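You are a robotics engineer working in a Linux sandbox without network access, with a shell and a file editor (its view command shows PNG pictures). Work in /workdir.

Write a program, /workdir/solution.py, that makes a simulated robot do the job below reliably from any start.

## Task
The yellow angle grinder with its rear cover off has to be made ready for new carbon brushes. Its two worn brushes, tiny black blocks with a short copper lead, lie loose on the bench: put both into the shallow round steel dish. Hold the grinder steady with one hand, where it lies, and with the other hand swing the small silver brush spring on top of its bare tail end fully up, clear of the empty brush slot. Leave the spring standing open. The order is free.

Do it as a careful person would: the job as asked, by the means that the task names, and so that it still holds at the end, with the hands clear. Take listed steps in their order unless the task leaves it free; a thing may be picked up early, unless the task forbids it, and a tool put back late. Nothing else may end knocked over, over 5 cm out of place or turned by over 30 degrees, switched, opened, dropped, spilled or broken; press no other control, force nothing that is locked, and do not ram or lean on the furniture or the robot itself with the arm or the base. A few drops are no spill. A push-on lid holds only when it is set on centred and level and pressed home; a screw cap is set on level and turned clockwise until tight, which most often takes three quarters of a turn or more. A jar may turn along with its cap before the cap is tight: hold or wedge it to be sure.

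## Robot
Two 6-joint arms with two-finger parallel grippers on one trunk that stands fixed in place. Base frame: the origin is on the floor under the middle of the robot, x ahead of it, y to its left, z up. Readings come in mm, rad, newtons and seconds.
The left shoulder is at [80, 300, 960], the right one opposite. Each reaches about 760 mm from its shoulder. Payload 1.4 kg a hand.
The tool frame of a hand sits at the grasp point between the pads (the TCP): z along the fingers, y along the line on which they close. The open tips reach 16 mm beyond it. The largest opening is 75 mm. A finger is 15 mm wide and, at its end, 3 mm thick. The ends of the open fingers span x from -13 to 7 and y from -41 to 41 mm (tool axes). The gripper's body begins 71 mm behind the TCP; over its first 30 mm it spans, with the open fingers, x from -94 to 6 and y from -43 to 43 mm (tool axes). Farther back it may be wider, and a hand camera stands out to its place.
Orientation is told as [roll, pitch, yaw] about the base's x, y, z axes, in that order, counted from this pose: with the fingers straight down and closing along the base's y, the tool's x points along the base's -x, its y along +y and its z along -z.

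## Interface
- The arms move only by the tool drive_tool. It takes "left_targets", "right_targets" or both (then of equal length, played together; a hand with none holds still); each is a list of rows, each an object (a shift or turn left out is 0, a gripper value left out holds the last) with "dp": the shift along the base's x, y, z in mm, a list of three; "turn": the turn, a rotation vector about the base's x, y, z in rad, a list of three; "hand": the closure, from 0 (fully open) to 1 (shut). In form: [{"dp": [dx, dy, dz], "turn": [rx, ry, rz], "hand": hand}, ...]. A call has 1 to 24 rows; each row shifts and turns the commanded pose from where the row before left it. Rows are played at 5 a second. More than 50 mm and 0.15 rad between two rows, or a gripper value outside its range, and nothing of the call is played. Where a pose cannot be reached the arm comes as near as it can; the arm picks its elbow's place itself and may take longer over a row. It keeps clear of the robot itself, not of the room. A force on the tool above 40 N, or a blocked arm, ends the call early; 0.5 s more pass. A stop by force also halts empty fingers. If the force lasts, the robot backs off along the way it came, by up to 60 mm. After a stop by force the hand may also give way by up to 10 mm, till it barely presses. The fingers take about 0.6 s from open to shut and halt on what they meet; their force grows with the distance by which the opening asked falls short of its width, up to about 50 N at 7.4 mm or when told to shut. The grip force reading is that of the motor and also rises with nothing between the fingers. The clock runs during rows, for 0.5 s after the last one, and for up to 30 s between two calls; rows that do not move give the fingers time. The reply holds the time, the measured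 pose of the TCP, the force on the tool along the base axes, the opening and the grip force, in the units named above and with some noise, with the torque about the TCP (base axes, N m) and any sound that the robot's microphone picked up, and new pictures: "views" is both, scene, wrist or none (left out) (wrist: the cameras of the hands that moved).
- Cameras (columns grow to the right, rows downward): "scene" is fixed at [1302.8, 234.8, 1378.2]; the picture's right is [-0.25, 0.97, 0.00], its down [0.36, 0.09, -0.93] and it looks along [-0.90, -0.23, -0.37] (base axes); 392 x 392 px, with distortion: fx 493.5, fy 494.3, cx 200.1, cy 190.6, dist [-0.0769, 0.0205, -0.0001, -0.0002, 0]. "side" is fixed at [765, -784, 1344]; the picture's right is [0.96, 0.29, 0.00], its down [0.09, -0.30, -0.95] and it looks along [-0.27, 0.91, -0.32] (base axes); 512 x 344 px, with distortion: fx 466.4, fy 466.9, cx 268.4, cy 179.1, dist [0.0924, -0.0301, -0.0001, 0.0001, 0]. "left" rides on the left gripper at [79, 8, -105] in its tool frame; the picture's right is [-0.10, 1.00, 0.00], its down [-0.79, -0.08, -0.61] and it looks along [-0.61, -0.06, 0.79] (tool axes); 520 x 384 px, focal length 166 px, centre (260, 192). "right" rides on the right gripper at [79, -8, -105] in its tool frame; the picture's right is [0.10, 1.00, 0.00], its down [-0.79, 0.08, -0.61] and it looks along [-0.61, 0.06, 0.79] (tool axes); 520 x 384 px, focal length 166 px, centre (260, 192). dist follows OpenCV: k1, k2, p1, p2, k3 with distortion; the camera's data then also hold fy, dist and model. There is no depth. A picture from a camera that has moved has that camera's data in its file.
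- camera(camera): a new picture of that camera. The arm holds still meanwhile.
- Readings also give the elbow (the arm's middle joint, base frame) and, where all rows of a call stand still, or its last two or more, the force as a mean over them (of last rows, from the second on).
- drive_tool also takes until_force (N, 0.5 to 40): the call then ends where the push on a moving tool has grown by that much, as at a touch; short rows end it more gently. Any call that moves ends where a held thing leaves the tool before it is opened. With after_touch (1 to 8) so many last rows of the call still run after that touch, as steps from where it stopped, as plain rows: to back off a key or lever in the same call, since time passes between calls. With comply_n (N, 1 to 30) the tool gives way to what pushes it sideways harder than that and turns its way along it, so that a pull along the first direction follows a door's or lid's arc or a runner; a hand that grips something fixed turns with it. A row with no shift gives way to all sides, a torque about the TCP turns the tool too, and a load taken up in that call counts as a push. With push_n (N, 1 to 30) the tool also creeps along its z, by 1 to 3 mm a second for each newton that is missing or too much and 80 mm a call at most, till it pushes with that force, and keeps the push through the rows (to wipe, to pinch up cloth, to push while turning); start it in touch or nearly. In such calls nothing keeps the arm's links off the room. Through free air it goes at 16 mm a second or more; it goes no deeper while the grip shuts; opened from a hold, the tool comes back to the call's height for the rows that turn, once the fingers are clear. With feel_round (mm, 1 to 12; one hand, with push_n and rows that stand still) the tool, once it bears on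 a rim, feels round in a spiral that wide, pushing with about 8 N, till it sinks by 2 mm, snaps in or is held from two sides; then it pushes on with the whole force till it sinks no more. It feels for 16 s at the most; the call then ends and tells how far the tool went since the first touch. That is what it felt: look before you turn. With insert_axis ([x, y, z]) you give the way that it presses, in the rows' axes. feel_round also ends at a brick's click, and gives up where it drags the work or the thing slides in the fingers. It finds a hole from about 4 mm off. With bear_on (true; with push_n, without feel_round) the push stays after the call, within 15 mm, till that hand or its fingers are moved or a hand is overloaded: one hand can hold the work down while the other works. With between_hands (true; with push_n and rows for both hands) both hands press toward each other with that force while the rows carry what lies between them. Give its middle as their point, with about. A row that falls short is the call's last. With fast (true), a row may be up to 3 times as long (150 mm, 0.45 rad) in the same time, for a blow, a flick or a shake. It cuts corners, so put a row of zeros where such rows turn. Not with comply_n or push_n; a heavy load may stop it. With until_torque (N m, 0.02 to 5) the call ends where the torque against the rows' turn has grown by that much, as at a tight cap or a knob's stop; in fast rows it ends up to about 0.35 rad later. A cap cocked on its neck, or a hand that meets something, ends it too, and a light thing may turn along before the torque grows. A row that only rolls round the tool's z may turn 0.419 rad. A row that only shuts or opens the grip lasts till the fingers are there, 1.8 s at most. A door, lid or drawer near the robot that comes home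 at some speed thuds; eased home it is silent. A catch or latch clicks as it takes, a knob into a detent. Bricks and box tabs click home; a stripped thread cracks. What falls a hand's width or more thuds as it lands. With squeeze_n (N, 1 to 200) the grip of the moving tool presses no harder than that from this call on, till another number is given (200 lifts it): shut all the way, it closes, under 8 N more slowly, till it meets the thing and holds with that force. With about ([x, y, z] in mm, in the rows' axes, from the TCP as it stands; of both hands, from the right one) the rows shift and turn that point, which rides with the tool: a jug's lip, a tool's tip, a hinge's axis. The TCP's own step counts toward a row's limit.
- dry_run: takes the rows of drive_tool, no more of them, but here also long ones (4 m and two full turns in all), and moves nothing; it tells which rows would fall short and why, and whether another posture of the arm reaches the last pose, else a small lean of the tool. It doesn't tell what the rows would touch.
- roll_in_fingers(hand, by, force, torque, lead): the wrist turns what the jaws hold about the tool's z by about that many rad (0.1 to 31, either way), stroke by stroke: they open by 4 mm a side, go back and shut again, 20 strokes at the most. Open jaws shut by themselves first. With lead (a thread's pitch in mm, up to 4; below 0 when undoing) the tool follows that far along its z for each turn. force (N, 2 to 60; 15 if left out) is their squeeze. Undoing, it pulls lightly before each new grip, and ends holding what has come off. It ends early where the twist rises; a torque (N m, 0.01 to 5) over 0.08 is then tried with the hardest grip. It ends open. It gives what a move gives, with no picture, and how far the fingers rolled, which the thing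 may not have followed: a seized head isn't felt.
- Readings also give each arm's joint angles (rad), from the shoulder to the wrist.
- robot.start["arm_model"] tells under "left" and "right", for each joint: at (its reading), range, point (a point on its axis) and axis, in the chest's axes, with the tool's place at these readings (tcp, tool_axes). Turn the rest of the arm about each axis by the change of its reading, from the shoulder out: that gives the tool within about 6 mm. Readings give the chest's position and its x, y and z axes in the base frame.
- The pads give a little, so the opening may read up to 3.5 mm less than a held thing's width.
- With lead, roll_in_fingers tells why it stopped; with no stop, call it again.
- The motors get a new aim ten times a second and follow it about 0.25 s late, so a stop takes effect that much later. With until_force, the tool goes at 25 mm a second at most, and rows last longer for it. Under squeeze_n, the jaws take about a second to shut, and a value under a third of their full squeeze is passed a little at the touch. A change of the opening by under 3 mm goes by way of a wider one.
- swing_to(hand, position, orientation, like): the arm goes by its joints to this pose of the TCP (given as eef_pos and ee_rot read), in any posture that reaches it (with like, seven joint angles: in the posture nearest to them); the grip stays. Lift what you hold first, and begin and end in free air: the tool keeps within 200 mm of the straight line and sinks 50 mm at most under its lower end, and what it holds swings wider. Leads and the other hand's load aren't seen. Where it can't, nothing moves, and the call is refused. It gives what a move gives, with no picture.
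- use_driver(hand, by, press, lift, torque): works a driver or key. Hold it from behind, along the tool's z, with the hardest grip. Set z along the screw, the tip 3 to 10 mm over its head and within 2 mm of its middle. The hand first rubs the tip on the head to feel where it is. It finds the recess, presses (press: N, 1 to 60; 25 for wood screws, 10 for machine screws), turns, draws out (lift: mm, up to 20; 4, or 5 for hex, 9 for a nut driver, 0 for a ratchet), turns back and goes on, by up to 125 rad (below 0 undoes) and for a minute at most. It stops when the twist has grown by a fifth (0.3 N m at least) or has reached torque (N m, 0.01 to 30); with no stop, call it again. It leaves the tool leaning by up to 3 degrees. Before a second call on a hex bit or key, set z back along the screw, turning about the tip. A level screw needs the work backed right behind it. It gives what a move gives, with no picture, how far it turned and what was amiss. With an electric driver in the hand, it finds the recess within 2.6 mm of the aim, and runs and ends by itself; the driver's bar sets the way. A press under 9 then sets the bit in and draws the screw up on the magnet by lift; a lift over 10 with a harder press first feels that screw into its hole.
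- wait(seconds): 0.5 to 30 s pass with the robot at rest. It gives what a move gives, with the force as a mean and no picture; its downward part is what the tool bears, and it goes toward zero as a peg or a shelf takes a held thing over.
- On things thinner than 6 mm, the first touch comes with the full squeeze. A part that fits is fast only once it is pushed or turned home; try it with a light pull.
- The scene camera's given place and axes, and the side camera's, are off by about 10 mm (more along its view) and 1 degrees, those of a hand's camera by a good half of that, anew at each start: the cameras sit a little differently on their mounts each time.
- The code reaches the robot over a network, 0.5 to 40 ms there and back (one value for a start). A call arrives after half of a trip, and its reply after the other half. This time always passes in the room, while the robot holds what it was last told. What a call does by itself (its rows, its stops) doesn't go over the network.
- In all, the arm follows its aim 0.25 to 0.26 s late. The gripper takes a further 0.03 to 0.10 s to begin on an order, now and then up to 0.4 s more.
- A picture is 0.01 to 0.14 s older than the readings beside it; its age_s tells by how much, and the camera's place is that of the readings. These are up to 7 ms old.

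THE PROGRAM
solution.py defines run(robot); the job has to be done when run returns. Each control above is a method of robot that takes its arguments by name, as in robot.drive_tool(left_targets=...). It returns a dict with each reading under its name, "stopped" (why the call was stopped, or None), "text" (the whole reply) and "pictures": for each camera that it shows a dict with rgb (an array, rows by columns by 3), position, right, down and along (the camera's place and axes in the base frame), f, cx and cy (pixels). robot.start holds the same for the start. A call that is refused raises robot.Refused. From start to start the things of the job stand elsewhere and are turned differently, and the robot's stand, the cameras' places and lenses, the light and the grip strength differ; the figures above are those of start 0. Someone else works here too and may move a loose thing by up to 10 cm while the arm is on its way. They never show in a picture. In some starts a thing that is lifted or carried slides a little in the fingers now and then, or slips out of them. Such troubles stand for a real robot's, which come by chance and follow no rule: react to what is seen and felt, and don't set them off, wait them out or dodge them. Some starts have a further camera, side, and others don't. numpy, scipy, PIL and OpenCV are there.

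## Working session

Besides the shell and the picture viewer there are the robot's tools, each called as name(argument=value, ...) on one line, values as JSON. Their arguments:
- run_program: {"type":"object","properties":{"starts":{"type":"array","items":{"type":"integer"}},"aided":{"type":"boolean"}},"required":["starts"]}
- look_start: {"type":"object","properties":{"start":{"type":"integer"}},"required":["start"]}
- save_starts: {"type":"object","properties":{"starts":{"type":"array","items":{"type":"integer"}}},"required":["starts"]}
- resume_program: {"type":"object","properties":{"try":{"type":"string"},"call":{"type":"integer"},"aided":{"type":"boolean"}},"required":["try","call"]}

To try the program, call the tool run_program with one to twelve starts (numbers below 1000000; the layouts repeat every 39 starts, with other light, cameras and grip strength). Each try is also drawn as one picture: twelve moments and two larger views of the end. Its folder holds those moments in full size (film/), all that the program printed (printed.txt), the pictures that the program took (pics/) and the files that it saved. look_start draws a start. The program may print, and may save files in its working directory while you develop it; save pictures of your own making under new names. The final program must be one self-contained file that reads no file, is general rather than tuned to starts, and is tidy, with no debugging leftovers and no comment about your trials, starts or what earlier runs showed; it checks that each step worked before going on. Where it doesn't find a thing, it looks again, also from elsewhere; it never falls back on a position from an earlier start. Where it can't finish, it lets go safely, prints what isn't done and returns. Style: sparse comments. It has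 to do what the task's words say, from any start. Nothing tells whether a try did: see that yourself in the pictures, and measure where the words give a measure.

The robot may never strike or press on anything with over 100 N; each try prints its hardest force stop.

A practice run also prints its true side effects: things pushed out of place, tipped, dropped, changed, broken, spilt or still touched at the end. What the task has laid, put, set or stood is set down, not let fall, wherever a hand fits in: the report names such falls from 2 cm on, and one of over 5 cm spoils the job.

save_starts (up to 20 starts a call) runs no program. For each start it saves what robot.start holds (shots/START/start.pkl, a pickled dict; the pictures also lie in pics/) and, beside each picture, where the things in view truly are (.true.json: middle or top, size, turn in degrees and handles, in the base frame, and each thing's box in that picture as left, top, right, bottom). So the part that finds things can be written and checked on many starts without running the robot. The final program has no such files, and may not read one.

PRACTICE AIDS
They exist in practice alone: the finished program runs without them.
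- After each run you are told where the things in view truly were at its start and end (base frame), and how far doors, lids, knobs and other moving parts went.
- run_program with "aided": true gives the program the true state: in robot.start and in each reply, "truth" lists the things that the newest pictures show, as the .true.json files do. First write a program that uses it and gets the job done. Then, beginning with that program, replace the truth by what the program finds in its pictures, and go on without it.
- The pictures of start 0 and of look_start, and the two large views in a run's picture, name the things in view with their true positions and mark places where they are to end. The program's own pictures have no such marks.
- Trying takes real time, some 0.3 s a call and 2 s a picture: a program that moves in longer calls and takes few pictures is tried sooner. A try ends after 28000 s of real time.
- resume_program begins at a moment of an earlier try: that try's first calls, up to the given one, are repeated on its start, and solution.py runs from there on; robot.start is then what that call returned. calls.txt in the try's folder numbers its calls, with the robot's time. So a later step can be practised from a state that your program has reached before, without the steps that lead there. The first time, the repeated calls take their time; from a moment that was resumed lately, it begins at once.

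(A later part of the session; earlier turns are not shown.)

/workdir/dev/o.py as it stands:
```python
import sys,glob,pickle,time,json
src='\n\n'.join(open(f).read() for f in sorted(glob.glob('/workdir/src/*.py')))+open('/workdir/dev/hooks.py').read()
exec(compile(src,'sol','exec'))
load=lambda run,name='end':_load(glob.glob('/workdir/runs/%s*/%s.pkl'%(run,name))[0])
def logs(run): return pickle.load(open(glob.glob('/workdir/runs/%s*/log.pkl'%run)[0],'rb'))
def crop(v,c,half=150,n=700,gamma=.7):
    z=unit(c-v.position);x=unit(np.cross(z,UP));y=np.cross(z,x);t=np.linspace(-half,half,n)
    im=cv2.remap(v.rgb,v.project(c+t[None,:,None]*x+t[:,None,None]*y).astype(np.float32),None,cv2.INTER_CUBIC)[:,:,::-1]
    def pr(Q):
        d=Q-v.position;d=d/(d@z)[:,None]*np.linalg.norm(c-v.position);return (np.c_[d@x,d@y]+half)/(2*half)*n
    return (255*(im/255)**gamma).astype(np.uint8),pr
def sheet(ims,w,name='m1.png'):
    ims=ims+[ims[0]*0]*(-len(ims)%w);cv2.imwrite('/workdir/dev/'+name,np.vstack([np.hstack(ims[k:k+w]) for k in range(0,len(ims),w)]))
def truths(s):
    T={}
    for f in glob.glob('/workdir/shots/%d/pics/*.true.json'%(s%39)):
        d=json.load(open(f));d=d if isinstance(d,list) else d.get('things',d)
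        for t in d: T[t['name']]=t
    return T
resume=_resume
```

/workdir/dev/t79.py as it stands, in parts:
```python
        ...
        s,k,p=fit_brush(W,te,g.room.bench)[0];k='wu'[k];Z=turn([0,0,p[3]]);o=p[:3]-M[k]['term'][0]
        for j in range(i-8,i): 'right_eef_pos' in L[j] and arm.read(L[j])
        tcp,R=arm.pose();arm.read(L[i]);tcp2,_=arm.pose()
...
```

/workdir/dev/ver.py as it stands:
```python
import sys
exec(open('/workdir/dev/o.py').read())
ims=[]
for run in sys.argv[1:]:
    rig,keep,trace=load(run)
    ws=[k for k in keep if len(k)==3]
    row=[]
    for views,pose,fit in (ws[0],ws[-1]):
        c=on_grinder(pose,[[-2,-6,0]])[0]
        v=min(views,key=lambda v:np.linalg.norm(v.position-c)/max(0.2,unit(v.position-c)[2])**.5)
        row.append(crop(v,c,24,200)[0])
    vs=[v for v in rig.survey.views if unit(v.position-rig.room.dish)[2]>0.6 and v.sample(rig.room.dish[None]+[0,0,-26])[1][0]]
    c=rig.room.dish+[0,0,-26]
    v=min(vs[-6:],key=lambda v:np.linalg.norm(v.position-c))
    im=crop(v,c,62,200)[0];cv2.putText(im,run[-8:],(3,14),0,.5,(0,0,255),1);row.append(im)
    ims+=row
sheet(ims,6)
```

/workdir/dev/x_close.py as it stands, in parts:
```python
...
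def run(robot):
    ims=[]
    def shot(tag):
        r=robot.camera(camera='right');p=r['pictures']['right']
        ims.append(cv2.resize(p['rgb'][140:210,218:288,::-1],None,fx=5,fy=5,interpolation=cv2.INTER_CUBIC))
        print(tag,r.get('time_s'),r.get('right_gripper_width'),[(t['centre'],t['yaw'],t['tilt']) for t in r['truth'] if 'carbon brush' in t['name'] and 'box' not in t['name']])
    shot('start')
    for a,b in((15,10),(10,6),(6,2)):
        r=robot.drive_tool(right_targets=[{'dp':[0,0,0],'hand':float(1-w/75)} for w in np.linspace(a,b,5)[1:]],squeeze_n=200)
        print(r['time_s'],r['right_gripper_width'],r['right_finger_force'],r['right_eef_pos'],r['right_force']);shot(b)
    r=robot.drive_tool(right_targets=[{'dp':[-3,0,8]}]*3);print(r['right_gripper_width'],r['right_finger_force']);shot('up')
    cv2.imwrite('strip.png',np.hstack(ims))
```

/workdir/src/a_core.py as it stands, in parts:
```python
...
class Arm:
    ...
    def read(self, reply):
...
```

run_program(starts=[172,173,174,175,176,178,179,180,181])

```text
start 172: the program ran to its end; ended at 454 s after 258 calls; force stops 0; side effects: none; picture: runs/044_start172/film.png
truly, at the start (base frame, mm): worn carbon brush middle [633.0, -162.0, 927.0], turned -135.0 degrees; steel parts dish middle [678.0, 50.0, 941.0], turned 178.0 degrees; used carbon brush middle [650.0, -126.0, 927.0], turned -90.0 degrees; angle grinder middle [531.0, 132.0, 959.0], turned 0.0 degrees; solder spool middle [509.0, 392.0, 938.0], turned -90.0 degrees; rear cover middle [530.0, -291.0, 950.0], turned 1.0 degrees; worn grinding disc middle [530.0, 248.0, 938.0], turned -90.0 degrees; disc guard middle [540.0, 219.0, 940.0], turned to -0.0 degrees (shut -40.0, open 40.0); spindle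 lock button middle [520.0, 207.0, 1002.0], slid to -0.0 (shut 0.0, open 4.0); cross-head screwdriver middle [519.0, -113.0, 928.0], turned -66.0 degrees; tape lock slider middle [599.0, 384.0, 937.0], slid to 0.0 (shut 0.0, open 6.0); grinder switch middle [565.0, 121.0, 963.0], slid to -0.0 (shut 0.0, open 12.0); grinder cord middle [629.0, -381.0, 929.0]; tape measure middle [635.0, 381.0, 937.0], turned -87.0 degrees; side handle middle [464.0, 610.0, 941.0], turned 172.0 degrees; soldering gun middle [587.0, 607.0, 936.0], turned -103.0 degrees
truly, at the end (base frame, mm): worn carbon brush middle [679.0, 14.0, 937.0], turned 163.0 degrees; steel parts dish middle [678.0, 50.0, 941.0], turned 178.0 degrees; used carbon brush middle [697.0, 53.0, 937.0], turned -17.0 degrees; angle grinder middle [531.0, 132.0, 959.0], turned 0.0 degrees; spindle lock button middle [520.0, 207.0, 1002.0], slid to -0.0 (shut 0.0, open 4.0); guard clamp lever middle [510.0, 271.0, 955.0], turned to -0.0 degrees (shut 0.0, open 70.0); rear cover middle [530.0, -290.0, 950.0], turned 2.0 degrees; worn grinding disc middle [530.0, 248.0, 938.0], turned -90.0 degrees; solder spool middle [509.0, 392.0, 938.0], turned -90.0 degrees; disc guard middle [540.0, 218.0, 940.0], turned to -0.0 degrees (shut -40.0, open 40.0); cross-head screwdriver middle [519.0, -112.0, 928.0], turned -67.0 degrees; tape lock slider middle [599.0, 384.0, 937.0], slid to 0.0 (shut 0.0, open 6.0); tape hook middle [603.0, 398.0, 937.0], slid to -0.0 (shut 0.0, open 48.0); grinder switch middle [565.0, 121.0, 963.0], slid to -0.0 (shut 0.0, open 12.0); tape measure middle [635.0, 381.0, 937.0], turned -87.0 degrees; grinder cord middle [629.0, -380.0, 928.0]
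truly, parts that move: disc guard turns from -40 (shut) to 40 (open) degrees: -0 at the start, -0 to -0 on the way, -0 at the end; spindle lock button slides from 0 (shut) to 4 (open) mm: -0 at the start, -0 to -0 on the way, -0 at the end; tape lock slider slides from 0 (shut) to 6 (open) mm: 0 at the start, 0 to 0 on the way, 0 at the end; grinder switch slides from 0 (shut) to 12 (open) mm: -0 at the start, -0 to -0 on the way, -0 at the end; guard clamp lever turns from 0 (shut) to 70 (open) degrees: -0 at the start, -0 to -0 on the way, -0 at the end; tape hook slides from 0 (shut) to 48 (open) mm: -0 at the start, -0 to -0 on the way, -0 at the end; brush box flap turns from 0 (shut) to 130 (open) degrees: -0 at the start, -0 to -0 on the way, -0 at the end; spare switch rocker turns from -10 (shut) to 10 (open) degrees: -10 at the start, -10 to -10 on the way, -10 at the end
leads 2 pinches 2 shut 4.7 4.2 releases 2 hold 55.8 pushes 22 watch 4 80 77

start 173: the program ran to its end; ended at 426 s after 239 calls; force stops 0; side effects: none; picture: runs/044_start173/film.png
truly, at the start (base frame, mm): worn carbon brush middle [609.0, -133.0, 927.0], turned 66.0 degrees; steel parts dish middle [665.0, 30.0, 941.0], turned -90.0 degrees; used carbon brush middle [650.0, -126.0, 927.0], turned -90.0 degrees; angle grinder middle [531.0, 132.0, 959.0], turned 0.0 degrees; solder spool middle [509.0, 392.0, 938.0], turned -90.0 degrees; rear cover middle [530.0, -291.0, 950.0], turned 1.0 degrees; worn grinding disc middle [530.0, 248.0, 938.0], turned -90.0 degrees; disc guard middle [540.0, 219.0, 940.0], turned to -0.0 degrees (shut -40.0, open 40.0); spindle lock button middle [520.0, 207.0, 1002.0], slid to -0.0 (shut 0.0, open 4.0); cover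 screw middle [519.0, -458.0, 923.0], turned -140.0 degrees; cross-head screwdriver middle [519.0, -113.0, 928.0], turned -66.0 degrees; grinder switch middle [565.0, 121.0, 963.0], slid to -0.0 (shut 0.0, open 12.0); grinder cord middle [629.0, -381.0, 929.0]; tape measure middle [635.0, 381.0, 937.0], turned -87.0 degrees; side handle middle [464.0, 610.0, 941.0], turned 172.0 degrees; soldering gun middle [587.0, 607.0, 936.0], turned -103.0 degrees
truly, at the end (base frame, mm): worn carbon brush middle [677.0, -6.0, 939.0], turned 57.0 degrees; steel parts dish middle [665.0, 30.0, 941.0], turned -90.0 degrees; used carbon brush middle [673.0, 37.0, 941.0], turned -101.0 degrees; angle grinder middle [531.0, 132.0, 959.0], turned 0.0 degrees; spindle lock button middle [520.0, 207.0, 1002.0], slid to -0.0 (shut 0.0, open 4.0); guard clamp lever middle [509.0, 271.0, 955.0], turned to -0.0 degrees (shut 0.0, open 70.0); rear cover middle [530.0, -290.0, 950.0], turned 2.0 degrees; worn grinding disc middle [530.0, 248.0, 938.0], turned -90.0 degrees; solder spool middle [509.0, 392.0, 938.0], turned -90.0 degrees; disc guard middle [540.0, 218.0, 940.0], turned to -0.0 degrees (shut -40.0, open 40.0); cross-head screwdriver middle [519.0, -112.0, 928.0], turned -67.0 degrees; tape lock slider middle [599.0, 384.0, 937.0], slid to 0.0 (shut 0.0, open 6.0); tape hook middle [603.0, 398.0, 937.0], slid to -0.0 (shut 0.0, open 48.0); grinder switch middle [565.0, 121.0, 963.0], slid to -0.0 (shut 0.0, open 12.0); tape measure middle [635.0, 381.0, 937.0], turned -87.0 degrees; grinder cord middle [629.0, -380.0, 928.0]
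truly, parts that move: disc guard turns from -40 (shut) to 40 (open) degrees: -0 at the start, -0 to -0 on the way, -0 at the end; spindle lock button slides from 0 (shut) to 4 (open) mm: -0 at the start, -0 to -0 on the way, -0 at the end; grinder switch slides from 0 (shut) to 12 (open) mm: -0 at the start, -0 to -0 on the way, -0 at the end; guard clamp lever turns from 0 (shut) to 70 (open) degrees: -0 at the start, -0 to -0 on the way, -0 at the end; tape lock slider slides from 0 (shut) to 6 (open) mm: 0 at the start, 0 to 0 on the way, 0 at the end; tape hook slides from 0 (shut) to 48 (open) mm: -0 at the start, -0 to -0 on the way, -0 at the end; brush box flap turns from 0 (shut) to 130 (open) degrees: -0 at the start, -0 to -0 on the way, -0 at the end; spare switch rocker turns from -10 (shut) to 10 (open) degrees: -10 at the start, -10 to -10 on the way, -10 at the end
leads 2 pinches 2 shut 4.9 4.3 releases 2 hold 56.4 pushes 28 watch 6 81 78

start 174: the program ran to its end; ended at 454 s after 255 calls; force stops 0; side effects: none; picture: runs/044_start174/film.png
truly, at the start (base frame, mm): worn carbon brush middle [606.0, -124.0, 927.0], turned -56.0 degrees; steel parts dish middle [678.0, 31.0, 941.0], turned 101.0 degrees; used carbon brush middle [650.0, -126.0, 927.0], turned -90.0 degrees; angle grinder middle [531.0, 132.0, 959.0], turned 0.0 degrees; guard clamp lever middle [509.0, 271.0, 955.0], turned to -0.0 degrees (shut 0.0, open 70.0); solder spool middle [509.0, 392.0, 938.0], turned -90.0 degrees; rear cover middle [530.0, -291.0, 950.0], turned 1.0 degrees; worn grinding disc middle [530.0, 248.0, 938.0], turned -90.0 degrees; disc guard middle [540.0, 219.0, 940.0], turned to -0.0 degrees (shut -40.0, open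 40.0); spindle lock button middle [520.0, 207.0, 1002.0], slid to -0.0 (shut 0.0, open 4.0); cover screw middle [519.0, -458.0, 923.0], turned -140.0 degrees; cross-head screwdriver middle [519.0, -113.0, 928.0], turned -66.0 degrees; grinder switch middle [565.0, 121.0, 963.0], slid to -0.0 (shut 0.0, open 12.0); grinder cord middle [629.0, -381.0, 929.0]; tape measure middle [635.0, 381.0, 937.0], turned -87.0 degrees; side handle middle [464.0, 610.0, 941.0], turned 172.0 degrees
truly, at the end (base frame, mm): worn carbon brush middle [691.0, 3.0, 937.0], turned 122.0 degrees; steel parts dish middle [678.0, 29.0, 941.0], turned 98.0 degrees; used carbon brush middle [684.0, 39.0, 937.0], turned -159.0 degrees; angle grinder middle [531.0, 132.0, 959.0], turned 1.0 degrees; spindle lock button middle [520.0, 207.0, 1002.0], slid to -0.0 (shut 0.0, open 4.0); guard clamp lever middle [509.0, 271.0, 955.0], turned to -0.0 degrees (shut 0.0, open 70.0); rear cover middle [530.0, -291.0, 950.0], turned 1.0 degrees; worn grinding disc middle [530.0, 248.0, 938.0], turned -90.0 degrees; solder spool middle [509.0, 392.0, 938.0], turned -90.0 degrees; disc guard middle [540.0, 219.0, 940.0], turned to 0.0 degrees (shut -40.0, open 40.0); cross-head screwdriver middle [519.0, -113.0, 928.0], turned -66.0 degrees; tape lock slider middle [599.0, 384.0, 937.0], slid to 0.0 (shut 0.0, open 6.0); tape hook middle [603.0, 398.0, 937.0], slid to -0.0 (shut 0.0, open 48.0); grinder switch middle [566.0, 121.0, 963.0], slid to -0.0 (shut 0.0, open 12.0); tape measure middle [635.0, 381.0, 937.0], turned -87.0 degrees; grinder cord middle [629.0, -381.0, 929.0]
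truly, parts that move: guard clamp lever turns from 0 (shut) to 70 (open) degrees: -0 at the start, -0 to -0 on the way, -0 at the end; disc guard turns from -40 (shut) to 40 (open) degrees: -0 at the start, -0 to -0 on the way, 0 at the end; spindle lock button slides from 0 (shut) to 4 (open) mm: -0 at the start, -0 to -0 on the way, -0 at the end; grinder switch slides from 0 (shut) to 12 (open) mm: -0 at the start, -0 to -0 on the way, -0 at the end; tape lock slider slides from 0 (shut) to 6 (open) mm: 0 at the start, 0 to 0 on the way, 0 at the end; tape hook slides from 0 (shut) to 48 (open) mm: -0 at the start, -0 to -0 on the way, -0 at the end; brush box flap turns from 0 (shut) to 130 (open) degrees: -0 at the start, -0 to -0 on the way, -0 at the end; spare switch rocker turns from -10 (shut) to 10 (open) degrees: -10 at the start, -10 to -10 on the way, -10 at the end
leads 3 pinches 2 shut 6.8 4.0 releases 2 hold 56.2 pushes 26 watch 8 80 82

start 175: the program ran to its end; ended at 477 s after 305 calls; force stops 0; side effects: none; picture: runs/044_start175/film.png
truly, at the start (base frame, mm): worn carbon brush middle [602.0, -179.0, 927.0], turned -84.0 degrees; steel parts dish middle [670.0, -12.0, 941.0], turned 0.0 degrees; used carbon brush middle [650.0, -126.0, 927.0], turned -90.0 degrees; angle grinder middle [531.0, 132.0, 959.0], turned 0.0 degrees; solder spool middle [509.0, 392.0, 938.0], turned -90.0 degrees; rear cover middle [530.0, -291.0, 950.0], turned 1.0 degrees; worn grinding disc middle [530.0, 248.0, 938.0], turned -90.0 degrees; disc guard middle [540.0, 219.0, 940.0], turned to -0.0 degrees (shut -40.0, open 40.0); spindle lock button middle [520.0, 207.0, 1002.0], slid to -0.0 (shut 0.0, open 4.0); cover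 screw middle [519.0, -458.0, 923.0], turned -140.0 degrees; cross-head screwdriver middle [519.0, -113.0, 928.0], turned -66.0 degrees; tape lock slider middle [599.0, 384.0, 937.0], slid to 0.0 (shut 0.0, open 6.0); grinder switch middle [565.0, 121.0, 963.0], slid to -0.0 (shut 0.0, open 12.0); grinder cord middle [629.0, -381.0, 929.0]; tape measure middle [635.0, 381.0, 937.0], turned -87.0 degrees; side handle middle [464.0, 610.0, 941.0], turned 172.0 degrees
truly, at the end (base frame, mm): worn carbon brush middle [678.0, -38.0, 939.0], turned -89.0 degrees; steel parts dish middle [670.0, -12.0, 941.0], turned 0.0 degrees; used carbon brush middle [667.0, -5.0, 937.0], turned -177.0 degrees; angle grinder middle [533.0, 133.0, 959.0], turned 2.0 degrees; spindle lock button middle [520.0, 207.0, 1002.0], slid to -0.0 (shut 0.0, open 4.0); guard clamp lever middle [507.0, 270.0, 955.0], turned to -0.0 degrees (shut 0.0, open 70.0); rear cover middle [540.0, -288.0, 950.0], turned 4.0 degrees; worn grinding disc middle [529.0, 248.0, 938.0], turned -88.0 degrees; solder spool middle [509.0, 392.0, 938.0], turned -90.0 degrees; disc guard middle [540.0, 219.0, 940.0], turned to -0.0 degrees (shut -40.0, open 40.0); cross-head screwdriver middle [523.0, -112.0, 930.0], turned -69.0 degrees; tape lock slider middle [599.0, 384.0, 937.0], slid to 0.0 (shut 0.0, open 6.0); tape hook middle [603.0, 398.0, 937.0], slid to -0.0 (shut 0.0, open 48.0); grinder switch middle [568.0, 122.0, 963.0], slid to -0.0 (shut 0.0, open 12.0); tape measure middle [635.0, 381.0, 937.0], turned -87.0 degrees; grinder cord middle [633.0, -380.0, 929.0]
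truly, parts that move: disc guard turns from -40 (shut) to 40 (open) degrees: -0 at the start, -0 to -0 on the way, -0 at the end; spindle lock button slides from 0 (shut) to 4 (open) mm: -0 at the start, -0 to -0 on the way, -0 at the end; tape lock slider slides from 0 (shut) to 6 (open) mm: 0 at the start, 0 to 0 on the way, 0 at the end; grinder switch slides from 0 (shut) to 12 (open) mm: -0 at the start, -0 to -0 on the way, -0 at the end; guard clamp lever turns from 0 (shut) to 70 (open) degrees: -0 at the start, -0 to -0 on the way, -0 at the end; tape hook slides from 0 (shut) to 48 (open) mm: -0 at the start, -0 to -0 on the way, -0 at the end; brush box flap turns from 0 (shut) to 130 (open) degrees: -0 at the start, -0 to -0 on the way, -0 at the end; spare switch rocker turns from -10 (shut) to 10 (open) degrees: -10 at the start, -10 to -10 on the way, -10 at the end
leads 2 pinches 2 shut 5.0 5.1 releases 2 hold 55.8 pushes 42 22 watch 5 82 79 82

start 176: the program ran to its end; ended at 499 s after 295 calls; force stops 0; side effects: none; picture: runs/044_start176/film.png
truly, at the start (base frame, mm): worn carbon brush middle [642.0, -184.0, 927.0], turned 84.0 degrees; steel parts dish middle [674.0, 49.0, 941.0], turned 7.0 degrees; used carbon brush middle [650.0, -126.0, 927.0], turned -90.0 degrees; angle grinder middle [531.0, 132.0, 959.0], turned 0.0 degrees; solder spool middle [509.0, 392.0, 938.0], turned -90.0 degrees; rear cover middle [530.0, -291.0, 950.0], turned 1.0 degrees; worn grinding disc middle [530.0, 248.0, 938.0], turned -90.0 degrees; disc guard middle [540.0, 219.0, 940.0], turned to -0.0 degrees (shut -40.0, open 40.0); spindle lock button middle [520.0, 207.0, 1002.0], slid to -0.0 (shut 0.0, open 4.0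); cover screw middle [519.0, -458.0, 923.0], turned -140.0 degrees; cross-head screwdriver middle [519.0, -113.0, 928.0], turned -66.0 degrees; tape lock slider middle [599.0, 384.0, 937.0], slid to 0.0 (shut 0.0, open 6.0); grinder switch middle [565.0, 121.0, 963.0], slid to -0.0 (shut 0.0, open 12.0); grinder cord middle [629.0, -381.0, 929.0]; tape measure middle [635.0, 381.0, 937.0], turned -87.0 degrees; side handle middle [464.0, 610.0, 941.0], turned 172.0 degrees
truly, at the end (base frame, mm): worn carbon brush middle [698.0, 19.0, 941.0], turned 167.0 degrees; steel parts dish middle [674.0, 49.0, 941.0], turned 7.0 degrees; used carbon brush middle [686.0, 57.0, 941.0], turned -59.0 degrees; angle grinder middle [531.0, 132.0, 959.0], turned 0.0 degrees; spindle lock button middle [520.0, 207.0, 1002.0], slid to -0.0 (shut 0.0, open 4.0); guard clamp lever middle [509.0, 271.0, 955.0], turned to -0.0 degrees (shut 0.0, open 70.0); rear cover middle [530.0, -291.0, 950.0], turned 1.0 degrees; worn grinding disc middle [530.0, 248.0, 938.0], turned -90.0 degrees; solder spool middle [509.0, 392.0, 938.0], turned -90.0 degrees; disc guard middle [540.0, 219.0, 940.0], turned to 0.0 degrees (shut -40.0, open 40.0); cross-head screwdriver middle [519.0, -113.0, 928.0], turned -66.0 degrees; tape lock slider middle [599.0, 384.0, 937.0], slid to 0.0 (shut 0.0, open 6.0); tape hook middle [603.0, 398.0, 937.0], slid to -0.0 (shut 0.0, open 48.0); grinder switch middle [565.0, 121.0, 963.0], slid to -0.0 (shut 0.0, open 12.0); grinder cord middle [629.0, -381.0, 929.0]; tape measure middle [635.0, 381.0, 937.0], turned -87.0 degrees
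truly, parts that move: disc guard turns from -40 (shut) to 40 (open) degrees: -0 at the start, -0 to -0 on the way, 0 at the end; spindle lock button slides from 0 (shut) to 4 (open) mm: -0 at the start, -0 to -0 on the way, -0 at the end; tape lock slider slides from 0 (shut) to 6 (open) mm: 0 at the start, 0 to 0 on the way, 0 at the end; grinder switch slides from 0 (shut) to 12 (open) mm: -0 at the start, -0 to -0 on the way, -0 at the end; guard clamp lever turns from 0 (shut) to 70 (open) degrees: -0 at the start, -0 to -0 on the way, -0 at the end; tape hook slides from 0 (shut) to 48 (open) mm: -0 at the start, -0 to -0 on the way, -0 at the end; brush box flap turns from 0 (shut) to 130 (open) degrees: -0 at the start, -0 to -0 on the way, -0 at the end; spare switch rocker turns from -10 (shut) to 10 (open) degrees: -10 at the start, -10 to -10 on the way, -10 at the end
leads 4 pinches 3 shut 0.0 15.2 7.4 releases 2 hold 55.9 pushes 29 watch 4 83 78

start 178: the program ran to its end; ended at 498 s after 281 calls; force stops 0; side effects: none; picture: runs/044_start178/film.png
truly, at the start (base frame, mm): worn carbon brush middle [669.0, -174.0, 927.0], turned 31.0 degrees; steel parts dish middle [665.0, 54.0, 941.0], turned -94.0 degrees; used carbon brush middle [650.0, -126.0, 927.0], turned -90.0 degrees; angle grinder middle [531.0, 132.0, 959.0], turned 0.0 degrees; guard clamp lever middle [509.0, 271.0, 955.0], turned to -0.0 degrees (shut 0.0, open 70.0); solder spool middle [509.0, 392.0, 938.0], turned -90.0 degrees; rear cover middle [530.0, -291.0, 950.0], turned 1.0 degrees; worn grinding disc middle [530.0, 248.0, 938.0], turned -90.0 degrees; disc guard middle [540.0, 219.0, 940.0], turned to -0.0 degrees (shut -40.0, open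 40.0); spindle lock button middle [520.0, 207.0, 1002.0], slid to -0.0 (shut 0.0, open 4.0); cover screw middle [519.0, -458.0, 923.0], turned -140.0 degrees; cross-head screwdriver middle [519.0, -113.0, 928.0], turned -66.0 degrees; tape lock slider middle [599.0, 384.0, 937.0], slid to 0.0 (shut 0.0, open 6.0); grinder switch middle [565.0, 121.0, 963.0], slid to -0.0 (shut 0.0, open 12.0); grinder cord middle [629.0, -381.0, 929.0]; tape measure middle [635.0, 381.0, 937.0], turned -87.0 degrees
truly, at the end (base frame, mm): worn carbon brush middle [666.0, 17.0, 937.0], turned 29.0 degrees; steel parts dish middle [665.0, 54.0, 941.0], turned -95.0 degrees; used carbon brush middle [674.0, 62.0, 941.0], turned -130.0 degrees; angle grinder middle [531.0, 132.0, 959.0], turned 1.0 degrees; spindle lock button middle [520.0, 207.0, 1002.0], slid to -0.0 (shut 0.0, open 4.0); guard clamp lever middle [509.0, 271.0, 955.0], turned to -0.0 degrees (shut 0.0, open 70.0); rear cover middle [530.0, -290.0, 950.0], turned 1.0 degrees; worn grinding disc middle [530.0, 247.0, 938.0], turned -89.0 degrees; solder spool middle [509.0, 392.0, 938.0], turned -90.0 degrees; disc guard middle [540.0, 219.0, 940.0], turned to -0.0 degrees (shut -40.0, open 40.0); cross-head screwdriver middle [519.0, -112.0, 928.0], turned -67.0 degrees; tape lock slider middle [599.0, 384.0, 937.0], slid to 0.0 (shut 0.0, open 6.0); tape hook middle [603.0, 398.0, 937.0], slid to -0.0 (shut 0.0, open 48.0); grinder switch middle [566.0, 121.0, 963.0], slid to -0.0 (shut 0.0, open 12.0); grinder cord middle [629.0, -380.0, 928.0]; tape measure middle [635.0, 381.0, 937.0], turned -87.0 degrees
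truly, parts that move: guard clamp lever turns from 0 (shut) to 70 (open) degrees: -0 at the start, -0 to -0 on the way, -0 at the end; disc guard turns from -40 (shut) to 40 (open) degrees: -0 at the start, -0 to -0 on the way, -0 at the end; spindle lock button slides from 0 (shut) to 4 (open) mm: -0 at the start, -0 to -0 on the way, -0 at the end; tape lock slider slides from 0 (shut) to 6 (open) mm: 0 at the start, 0 to 0 on the way, 0 at the end; grinder switch slides from 0 (shut) to 12 (open) mm: -0 at the start, -0 to -0 on the way, -0 at the end; tape hook slides from 0 (shut) to 48 (open) mm: -0 at the start, -0 to -0 on the way, -0 at the end; brush box flap turns from 0 (shut) to 130 (open) degrees: -0 at the start, -0 to -0 on the way, -0 at the end; spare switch rocker turns from -10 (shut) to 10 (open) degrees: -10 at the start, -10 to -10 on the way, -10 at the end
leads 7 pinches 2 shut 5.1 6.5 releases 2 hold 55.9 pushes 19 watch 7 80 79

start 179: the program ran to its end; ended at 426 s after 241 calls; force stops 0; side effects: none; picture: runs/044_start179/film.png
truly, at the start (base frame, mm): worn carbon brush middle [623.0, -163.0, 927.0], turned -175.0 degrees; steel parts dish middle [686.0, 34.0, 941.0], turned 4.0 degrees; used carbon brush middle [650.0, -126.0, 927.0], turned -90.0 degrees; angle grinder middle [531.0, 132.0, 959.0], turned 0.0 degrees; solder spool middle [509.0, 392.0, 938.0], turned -90.0 degrees; rear cover middle [530.0, -291.0, 950.0], turned 1.0 degrees; worn grinding disc middle [530.0, 248.0, 938.0], turned -90.0 degrees; disc guard middle [540.0, 219.0, 940.0], turned to -0.0 degrees (shut -40.0, open 40.0); spindle lock button middle [520.0, 207.0, 1002.0], slid to -0.0 (shut 0.0, open 4.0); cover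 screw middle [519.0, -458.0, 923.0], turned -140.0 degrees; cross-head screwdriver middle [519.0, -113.0, 928.0], turned -66.0 degrees; tape lock slider middle [599.0, 384.0, 937.0], slid to 0.0 (shut 0.0, open 6.0); grinder switch middle [565.0, 121.0, 963.0], slid to -0.0 (shut 0.0, open 12.0); grinder cord middle [629.0, -381.0, 929.0]; tape measure middle [635.0, 381.0, 937.0], turned -87.0 degrees; side handle middle [464.0, 610.0, 941.0], turned 172.0 degrees
truly, at the end (base frame, mm): worn carbon brush middle [696.0, 1.0, 939.0], turned -134.0 degrees; steel parts dish middle [686.0, 32.0, 941.0], turned 1.0 degrees; used carbon brush middle [704.0, 34.0, 937.0], turned -17.0 degrees; angle grinder middle [531.0, 132.0, 959.0], turned 0.0 degrees; spindle lock button middle [520.0, 207.0, 1002.0], slid to -0.0 (shut 0.0, open 4.0); guard clamp lever middle [509.0, 271.0, 955.0], turned to -0.0 degrees (shut 0.0, open 70.0); rear cover middle [529.0, -290.0, 950.0], turned 2.0 degrees; worn grinding disc middle [530.0, 248.0, 938.0], turned -90.0 degrees; solder spool middle [509.0, 392.0, 938.0], turned -90.0 degrees; disc guard middle [540.0, 218.0, 940.0], turned to -0.0 degrees (shut -40.0, open 40.0); cross-head screwdriver middle [519.0, -112.0, 928.0], turned -67.0 degrees; tape lock slider middle [599.0, 384.0, 937.0], slid to 0.0 (shut 0.0, open 6.0); tape hook middle [603.0, 398.0, 937.0], slid to -0.0 (shut 0.0, open 48.0); grinder switch middle [565.0, 121.0, 963.0], slid to -0.0 (shut 0.0, open 12.0); tape measure middle [635.0, 381.0, 937.0], turned -87.0 degrees; grinder cord middle [629.0, -380.0, 928.0]
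truly, parts that move: disc guard turns from -40 (shut) to 40 (open) degrees: -0 at the start, -0 to -0 on the way, -0 at the end; spindle lock button slides from 0 (shut) to 4 (open) mm: -0 at the start, -0 to -0 on the way, -0 at the end; tape lock slider slides from 0 (shut) to 6 (open) mm: 0 at the start, 0 to 0 on the way, 0 at the end; grinder switch slides from 0 (shut) to 12 (open) mm: -0 at the start, -0 to -0 on the way, -0 at the end; guard clamp lever turns from 0 (shut) to 70 (open) degrees: -0 at the start, -0 to -0 on the way, -0 at the end; tape hook slides from 0 (shut) to 48 (open) mm: -0 at the start, -0 to -0 on the way, -0 at the end; brush box flap turns from 0 (shut) to 130 (open) degrees: -0 at the start, -0 to -0 on the way, -0 at the end; spare switch rocker turns from -10 (shut) to 10 (open) degrees: -10 at the start, -10 to -10 on the way, -10 at the end
leads 2 pinches 2 shut 4.9 5.1 releases 2 hold 56.6 pushes 37 watch 6 79 81

start 180: the program ran to its end; ended at 448 s after 265 calls; force stops 0; side effects: none; picture: runs/044_start180/film.png
truly, at the start (base frame, mm): worn carbon brush middle [605.0, -171.0, 927.0], turned 89.0 degrees; steel parts dish middle [668.0, -11.0, 941.0], turned -86.0 degrees; used carbon brush middle [650.0, -126.0, 927.0], turned -90.0 degrees; angle grinder middle [531.0, 132.0, 959.0], turned 0.0 degrees; solder spool middle [509.0, 392.0, 938.0], turned -90.0 degrees; rear cover middle [530.0, -291.0, 950.0], turned 1.0 degrees; worn grinding disc middle [530.0, 248.0, 938.0], turned -90.0 degrees; disc guard middle [540.0, 219.0, 940.0], turned to -0.0 degrees (shut -40.0, open 40.0); spindle lock button middle [520.0, 207.0, 1002.0], slid to -0.0 (shut 0.0, open 4.0); cover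 screw middle [519.0, -458.0, 923.0], turned -140.0 degrees; cross-head screwdriver middle [519.0, -113.0, 928.0], turned -66.0 degrees; tape lock slider middle [599.0, 384.0, 937.0], slid to 0.0 (shut 0.0, open 6.0); tape hook middle [603.0, 398.0, 937.0], slid to -0.0 (shut 0.0, open 48.0); grinder switch middle [565.0, 121.0, 963.0], slid to -0.0 (shut 0.0, open 12.0); grinder cord middle [629.0, -381.0, 929.0]; tape measure middle [635.0, 381.0, 937.0], turned -87.0 degrees
truly, at the end (base frame, mm): worn carbon brush middle [640.0, 13.0, 939.0], turned -143.0 degrees; steel parts dish middle [668.0, -11.0, 941.0], turned -86.0 degrees; used carbon brush middle [667.0, -10.0, 937.0], turned -144.0 degrees; angle grinder middle [531.0, 132.0, 959.0], turned 1.0 degrees; spindle lock button middle [520.0, 207.0, 1002.0], slid to -0.0 (shut 0.0, open 4.0); rear cover middle [530.0, -291.0, 950.0], turned 1.0 degrees; guard clamp lever middle [509.0, 271.0, 955.0], turned to -0.0 degrees (shut 0.0, open 70.0); worn grinding disc middle [530.0, 247.0, 938.0], turned -90.0 degrees; solder spool middle [509.0, 392.0, 938.0], turned -90.0 degrees; disc guard middle [540.0, 219.0, 940.0], turned to -0.0 degrees (shut -40.0, open 40.0); cross-head screwdriver middle [519.0, -113.0, 928.0], turned -66.0 degrees; tape lock slider middle [599.0, 384.0, 937.0], slid to 0.0 (shut 0.0, open 6.0); tape hook middle [603.0, 398.0, 937.0], slid to -0.0 (shut 0.0, open 48.0); grinder cord middle [629.0, -381.0, 929.0]; grinder switch middle [566.0, 121.0, 963.0], slid to -0.0 (shut 0.0, open 12.0); tape measure middle [635.0, 381.0, 937.0], turned -87.0 degrees
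truly, parts that move: disc guard turns from -40 (shut) to 40 (open) degrees: -0 at the start, -0 to -0 on the way, -0 at the end; spindle lock button slides from 0 (shut) to 4 (open) mm: -0 at the start, -0 to -0 on the way, -0 at the end; tape lock slider slides from 0 (shut) to 6 (open) mm: 0 at the start, 0 to 0 on the way, 0 at the end; tape hook slides from 0 (shut) to 48 (open) mm: -0 at the start, -0 to -0 on the way, -0 at the end; grinder switch slides from 0 (shut) to 12 (open) mm: -0 at the start, -0 to -0 on the way, -0 at the end; guard clamp lever turns from 0 (shut) to 70 (open) degrees: -0 at the start, -0 to -0 on the way, -0 at the end; brush box flap turns from 0 (shut) to 130 (open) degrees: -0 at the start, -0 to -0 on the way, -0 at the end; spare switch rocker turns from -10 (shut) to 10 (open) degrees: -10 at the start, -10 to -10 on the way, -10 at the end
leads 2 pinches 2 shut 5.1 4.1 releases 2 hold 54.9 pushes 22 23 watch 10 5 78 75

start 181: the program ran to its end; ended at 603 s after 336 calls; force stops 0; side effects: none; picture: runs/044_start181/film.png
truly, at the start (base frame, mm): worn carbon brush middle [668.0, -164.0, 927.0], turned -122.0 degrees; steel parts dish middle [670.0, 61.0, 941.0], turned 180.0 degrees; used carbon brush middle [650.0, -126.0, 927.0], turned -90.0 degrees; angle grinder middle [531.0, 132.0, 959.0], turned 0.0 degrees; guard clamp lever middle [509.0, 271.0, 955.0], turned to -0.0 degrees (shut 0.0, open 70.0); solder spool middle [509.0, 392.0, 938.0], turned -90.0 degrees; rear cover middle [530.0, -291.0, 950.0], turned 1.0 degrees; worn grinding disc middle [530.0, 248.0, 938.0], turned -90.0 degrees; disc guard middle [540.0, 219.0, 940.0], turned to -0.0 degrees (shut -40.0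, open 40.0); spindle lock button middle [520.0, 207.0, 1002.0], slid to -0.0 (shut 0.0, open 4.0); cover screw middle [519.0, -458.0, 923.0], turned -140.0 degrees; cross-head screwdriver middle [519.0, -113.0, 928.0], turned -66.0 degrees; tape lock slider middle [599.0, 384.0, 937.0], slid to 0.0 (shut 0.0, open 6.0); tape hook middle [603.0, 398.0, 937.0], slid to -0.0 (shut 0.0, open 48.0); grinder switch middle [565.0, 121.0, 963.0], slid to -0.0 (shut 0.0, open 12.0); grinder cord middle [629.0, -381.0, 929.0]
truly, at the end (base frame, mm): worn carbon brush middle [691.0, 29.0, 939.0], turned -116.0 degrees; steel parts dish middle [670.0, 61.0, 941.0], turned 180.0 degrees; used carbon brush middle [688.0, 51.0, 937.0], turned 165.0 degrees; angle grinder middle [532.0, 133.0, 959.0], turned 2.0 degrees; spindle lock button middle [519.0, 206.0, 1002.0], slid to -0.0 (shut 0.0, open 4.0); guard clamp lever middle [507.0, 270.0, 955.0], turned to -0.0 degrees (shut 0.0, open 70.0); rear cover middle [530.0, -288.0, 950.0], turned 3.0 degrees; worn grinding disc middle [528.0, 248.0, 938.0], turned -88.0 degrees; solder spool middle [509.0, 392.0, 938.0], turned -90.0 degrees; disc guard middle [539.0, 219.0, 940.0], turned to 0.0 degrees (shut -40.0, open 40.0); tape lock slider middle [599.0, 384.0, 937.0], slid to 0.0 (shut 0.0, open 6.0); cross-head screwdriver middle [519.0, -112.0, 928.0], turned -67.0 degrees; tape hook middle [603.0, 398.0, 937.0], slid to -0.0 (shut 0.0, open 48.0); grinder switch middle [567.0, 122.0, 963.0], slid to -0.0 (shut 0.0, open 12.0); tape measure middle [635.0, 381.0, 937.0], turned -87.0 degrees; grinder cord middle [630.0, -380.0, 929.0]
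truly, parts that move: guard clamp lever turns from 0 (shut) to 70 (open) degrees: -0 at the start, -0 to -0 on the way, -0 at the end; disc guard turns from -40 (shut) to 40 (open) degrees: -0 at the start, -0 to -0 on the way, 0 at the end; spindle lock button slides from 0 (shut) to 4 (open) mm: -0 at the start, -0 to -0 on the way, -0 at the end; tape lock slider slides from 0 (shut) to 6 (open) mm: 0 at the start, 0 to 0 on the way, 0 at the end; tape hook slides from 0 (shut) to 48 (open) mm: -0 at the start, -0 to -0 on the way, -0 at the end; grinder switch slides from 0 (shut) to 12 (open) mm: -0 at the start, -0 to -0 on the way, -0 at the end; brush box flap turns from 0 (shut) to 130 (open) degrees: -0 at the start, -0 to -0 on the way, -0 at the end; spare switch rocker turns from -10 (shut) to 10 (open) degrees: -10 at the start, -10 to -10 on the way, -10 at the end
leads 5 pinches 2 shut 6.3 4.3 releases 2 hold 54.8 pushes 19 15 16 watch 9 7 12 80 80
```

```bash
cd /workdir && sed -n '/<stow/,$p' runs/044_start175/dbg.txt | cut -c1-170; echo; sed -n '/<map/,/<stow/p' runs/044_start176/dbg.txt | cut -c1-170; echo;  sed -n '/<stow/,$p' runs/044_start180/dbg.txt | cut -c1-170; echo;  sed -n '/<held/,$p' runs/044_start181/dbg.txt | cut -c1-170; python - <<'E'
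exec(open('/workdir/dev/o.py').read())
for r in ('044_start175','044_start180','044_start181'):
    print(r,' '.join(t.split(':')[1] for t in load(r)[2]))
E
python dev/ver.py 044_start175 044_start176 044_start180 044_start181
```

```text
dish [ 2. -2. -6.] 0.68 0.47 [ -6.   3. -28.] 0.43 [ 10. -33. -28.] <stow_brushes call 131>
watch [-2.  -1.9  0.1  0. ] 0.89 5 0.48
body [-2.1  1.7  2.4 -0. ] 0.52
above 0.20 hold [-5.9  0.2 -0.6] [2.7 1.5 1.2] 55.8 19.9
<held call 167>
push 0.20 0.45 1.0 59.0 sight [-0.1 -1.2  0.   0. ] 0.94 level 2.1 end 18.2,-8.6,1.0 after 42
watch [ 5.8  1.7 -0.6  0. ] 0.85 82 0.16
push 0.20 0.50 1.0 57.0 sight [-0.8  0.2  0.   0. ] 0.89 level 1.0 end 7.5,-8.8,1.1 after 22
watch [-0.1 -0.2  0.2  0. ] 0.95 79 0.80
watch [-0.7  0.1 -0.2  0. ] 0.92 82 0.63
<open_spring call 302>
<withdraw call 305>

<map_room call 42>

lead 0.45 [ 642. -131.  930.] False right 3 dish  0.28 [0.68 bulk 0.01 copper 0.26 block 1.00] close 0.68 [-0.1 -1.1 -1.2] u [270.   0.   0.]
pinch cost 0.01 lean 0.81 tilt -0.30 open 17 bend 0.84 gap 16.1 [-0.1  0.1 -2.8] others 1
sight [-0.5  0.5  0.7] 1.28 [-0.2  0.3  0.7] 1.52 [ 0.1 -0.5  0. ] [-0.8  0.3 -0.5] shut 0.0 lifted 16.7

lead 1.00 [ 642. -132.  917.] False right 3 dish [-4. -4.  0.] 0.34 [0.66 bulk 0.01 copper 0.26 block 1.00] close 0.66 [ 2.3 -3.5  2. ] u [310.   0.  90.]
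pinch cost 0.11 lean 0.69 tilt -0.01 open 22 bend 0.66 gap 13.0 [ 8.6 -7.3 -3.1] others 0
sight [-0.1  0.3  0.1] 1.01 [-0.6  0.8 -0.4] 1.33 [-0.5 -0.6  1.1] [ 0.3  1.  -0.4] shut 15.2 lifted 15.2
release cost 0.06 lean 1.08 tilt -0.39 bend 0.80 gap 9.2 [ 2.9  2.3 30. ]
dish [-4.  0.  2.] 0.57 down [ 0.9  0.3 -0.1] 15.2
dish [0. 2. 0.] 0.79 0.41 [ 16.   6. -18.] 0.02 [-47.  -7.  -8.] 
lead 0.36 [690. 318. 927.] False left 3 dish  0.13 [0.58 bulk 0.69 copper 0.07 block 0.97] close 0.00 [ 1.   1.6 -3.7] u [254.   0. -90.]

lead 0.36 [ 636. -179.  930.] False right 3 dish  0.13 [0.43 bulk 0.01 copper 0.22 block 1.00] close 0.43 [-0.7  0.1 -1.8] w [83.  0.  0.]
pinch cost 0.00 lean 0.74 tilt 0.03 open 22 bend 0.85 gap 15.9 [-2.3  0.1 -2. ] others 131
sight [-0.3 -1.4  0.7] 1.32 [ 0.1 -0.7  1.2] 1.42 [ 0.6 -0.9 -0. ] [0.2 0.1 0.7] shut 7.4 lifted 7.4
release cost 0.55 lean 1.03 tilt -0.68 bend 0.60 gap 9.7 [ 17.4 -26.4  32.4]
dish [-2.  2.  0.] 0.68 down [ 0.6 -0.5  0.6] 7.5
dish [0. 0. 0.] 0.85 0.37 [ 15.   3. -17.] 0.33 [ 20. -29. -17.] <stow_brushes call 186>

dish [0. 4. 2.] 0.78 0.44 [-33.  19. -26.] 0.41 [ -2.  -7. -26.] <stow_brushes call 131>
watch [-2.1  1.4  1.4  0. ] 0.89 10 0.50
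body [-0.4 -0.7 -0.  -0. ] 0.55
above 0.25 hold [-1.7  0.9 -1.6] [-1.3 -0.5  0. ] 54.9 16.0
<held call 164>
push 0.20 0.45 1.0 59.0 sight [ 0.3 -1.7  0.   0. ] 0.91 level 2.1 end 7.5,-9.6,0.9 after 22
watch [ 0.1  1.2 -2.1  0. ] 0.86 5 0.38
push 0.20 0.45 1.0 59.0 sight [-0.4  0.1  0.   0. ] 0.87 level 0.9 end 8.2,-10.1,1.0 after 23
watch [ 0.8 -0.2 -0.2  0. ] 0.94 78 0.76
watch [0.5 1.  0.4 0. ] 0.91 75 0.69
<open_spring call 264>
<withdraw call 265>

<held call 199>
push 0.20 0.50 1.0 57.0 sight [-0.  -0.4  0.   0. ] 0.94 level 2.2 end 9.3,-8.1,4.1 after 19
watch [-0.  -0.2 -0.3  0. ] 0.94 7 0.28
push 0.20 0.50 1.0 57.0 sight [-0.3  0.3  0.   0. ] 0.87 level 1.0 end 7.3,-8.3,4.2 after 15
watch [ 0.1  0.3 -0.6  0. ] 0.93 12 0.45
push 0.20 0.50 1.0 57.0 sight [-0.1 -0.2  0.   0. ] 0.89 level -0.2 end 7.5,-8.5,0.1 after 16
watch [ 3.6  1.1 -0.2  0. ] 0.97 80 0.48
watch [ 0.2 -0.6  0.2  0. ] 0.81 80 0.53
<open_spring call 335>
<withdraw call 336>
044_start175 -9.1,-9.7,3.1 -7.1,-9.6,1.9 -6.5,-10.6,2.2 -5.2,-9.4,5.0 -4.2,-8.7,5.8 -3.4,-9.1,5.0 -3.4,-9.0,5.0 -3.5,-9.0,4.9 -3.4,-9.1,4.8 -3.3,-9.1,4.7 -3.4,-9.2,4.4 -3.4,-9.2,4.4 -3.4,-9.2,4.4 -3.2,-9.3,4.2 -3.2,-9.2,4.4 -3.3,-9.1,4.3 -3.2,-9.2,4.2 -3.2,-9.1,4.1 -3.5,-9.2,4.1 -3.5,-9.2,3.2 -3.4,-9.2,3.5 -3.4,-9.2,3.4 -3.4,-9.1,3.4 -3.2,-8.9,3.5 -3.2,-8.9,3.3 -3.1,-8.9,3.4 -3.8,-8.6,2.9 -3.3,-9.0,3.2 -2.8,-9.6,3.1 -2.7,-9.7,3.1 -1.4,-9.6,3.1 -1.3,-9.7,3.1 0.1,-9.5,3.1 0.2,-9.8,3.1 1.5,-9.7,3.1 2.2,-9.7,3.0 2.3,-9.7,2.8 2.5,-9.7,2.8 4.7,-9.4,2.6 4.7,-9.4,2.5 6.4,-9.2,2.7 6.7,-9.3,2.5 18.2,-8.6,1.0 -9.5,-9.0,1.4 -9.0,-10.0,1.3 -8.8,-10.0,1.5 -6.5,-8.5,1.7 -5.6,-9.0,1.6 -4.4,-10.6,1.6 -1.8,-10.0,1.6 -1.7,-10.1,1.4 -0.4,-11.5,1.2 1.8,-10.4,2.6 2.8,-10.1,3.2 4.6,-9.9,2.2 4.8,-9.9,2.1 5.7,-9.0,1.4 5.9,-9.3,1.6 5.8,-9.2,1.3 6.0,-9.1,1.4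 5.9,-9.0,1.2 6.0,-8.8,1.2 6.4,-8.7,1.2 6.4,-8.6,1.0 6.7,-8.9,1.1 7.5,-8.8,1.1
044_start180 -9.2,-10.6,1.4 -8.7,-10.6,1.3 -6.2,-8.7,3.2 -6.0,-8.7,3.0 -5.0,-8.9,2.9 -4.7,-9.4,2.9 -3.5,-9.6,4.2 -1.7,-10.4,4.7 -1.1,-10.3,3.6 -0.8,-10.3,3.3 0.1,-9.9,2.5 1.6,-9.1,-0.4 0.8,-9.4,0.4 1.1,-8.6,4.8 1.0,-8.8,4.0 0.5,-9.6,1.2 0.3,-9.7,1.1 1.2,-9.0,1.8 2.6,-8.8,2.2 3.0,-9.4,2.0 3.8,-9.2,2.5 6.9,-7.9,2.7 7.5,-9.6,0.9 -8.7,-10.0,0.7 -8.8,-10.1,0.5 -5.9,-9.5,0.8 -6.0,-9.4,1.0 -5.6,-8.7,2.4 -5.5,-8.6,2.3 -5.0,-9.7,0.8 -5.1,-9.8,0.4 -5.1,-9.5,2.1 -5.1,-9.4,2.1 -5.1,-9.4,2.2 -5.0,-9.4,2.1 -4.8,-9.4,1.3 -4.7,-9.5,0.9 -3.9,-9.6,0.4 -3.7,-9.9,0.4 -3.7,-9.9,0.2 -3.3,-10.0,0.3 1.2,-8.8,2.2 2.7,-8.0,1.8 3.1,-8.4,1.8 5.6,-7.5,1.2 6.9,-9.2,1.5 8.2,-10.1,1.0
044_start181 -9.5,-10.0,3.0 -9.4,-9.6,3.4 -6.7,-9.2,3.7 -6.6,-9.1,3.5 -6.7,-9.4,2.2 -6.6,-9.3,2.1 -6.6,-9.1,2.0 -5.6,-9.5,0.8 -5.5,-9.6,0.9 -5.5,-9.5,1.0 -5.4,-9.5,1.9 -2.5,-8.3,7.4 -1.1,-9.0,6.1 0.3,-9.0,3.0 0.7,-9.2,2.9 2.6,-9.6,3.0 4.2,-9.7,3.3 5.4,-9.2,2.0 6.5,-10.2,2.1 9.3,-8.1,4.1 -9.1,-9.4,1.4 -9.1,-9.3,1.5 -7.2,-8.3,0.5 -6.7,-8.9,0.2 -5.9,-8.3,0.8 -5.7,-8.6,0.8 -5.4,-8.9,0.8 -4.4,-10.1,1.0 -3.2,-10.6,1.0 -2.7,-10.8,1.4 -0.6,-10.0,1.8 3.1,-9.6,3.5 3.6,-9.6,2.0 3.8,-9.6,1.9 5.3,-9.8,2.5 7.3,-8.3,4.2 -10.0,-10.3,0.3 -9.8,-10.3,-0.1 -9.7,-10.4,-0.1 -9.5,-10.2,-0.1 -9.4,-10.0,-0.1 -8.2,-9.8,0.5 -8.3,-9.7,0.3 -7.8,-9.5,0.4 -7.7,-9.5,0.4 -6.0,-9.6,0.5 -6.0,-9.3,0.4 -5.6,-9.1,0.5 1.7,-7.1,0.6 4.5,-7.7,1.0 5.7,-8.0,1.7 5.9,-8.2,0.2 7.5,-8.5,0.1
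```

View /workdir/dev/m1.png

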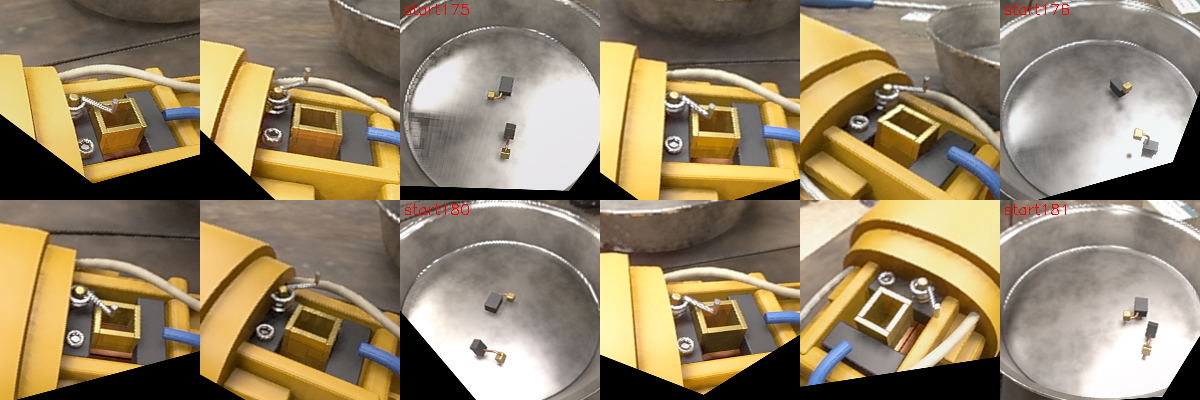

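```bash
cd /workdir && python - <<'E'
exec(open('/workdir/dev/o.py').read())
rig,keep,trace=load('044_start176')
log,calls=logs('044_start176')
views,place,lk,term=keep[0]
V=rig.survey.views;i=V.index(views[-1])
ims=[crop(v,term-[0,0,3],22,300)[0] for v in V[i-2:i+6]]
sheet(ims,4)
for k in range(43,70):
    n,kw=calls[k];r=log[k]
    print(k,n,len(kw.get('right_targets',[])),[round(x['hand'],2) for x in kw.get('right_targets',[]) if 'hand' in x],np.array(r['right_eef_pos']),r['right_gripper_width'],np.array(r['right_force']),r['text'][:60] if 'sound' in r['text'] else '')
E
```

```text
43 drive_tool 2 [] [ 433.2 -296.6 1125.4] 75.1 [ 5.3 -1.4  3.7] 
44 drive_tool 19 [] [ 703.9 -150.8 1067.8] 75.1 [-6.7 -3.  -0.8] 
45 drive_tool 6 [] [ 709.  -149.  1034.5] 75.1 [-6.  -3.1 -0.5] Traceback (most recent call last):
  File "<stdin>", line 10, in <module>
KeyError: 'right_eef_pos'
```

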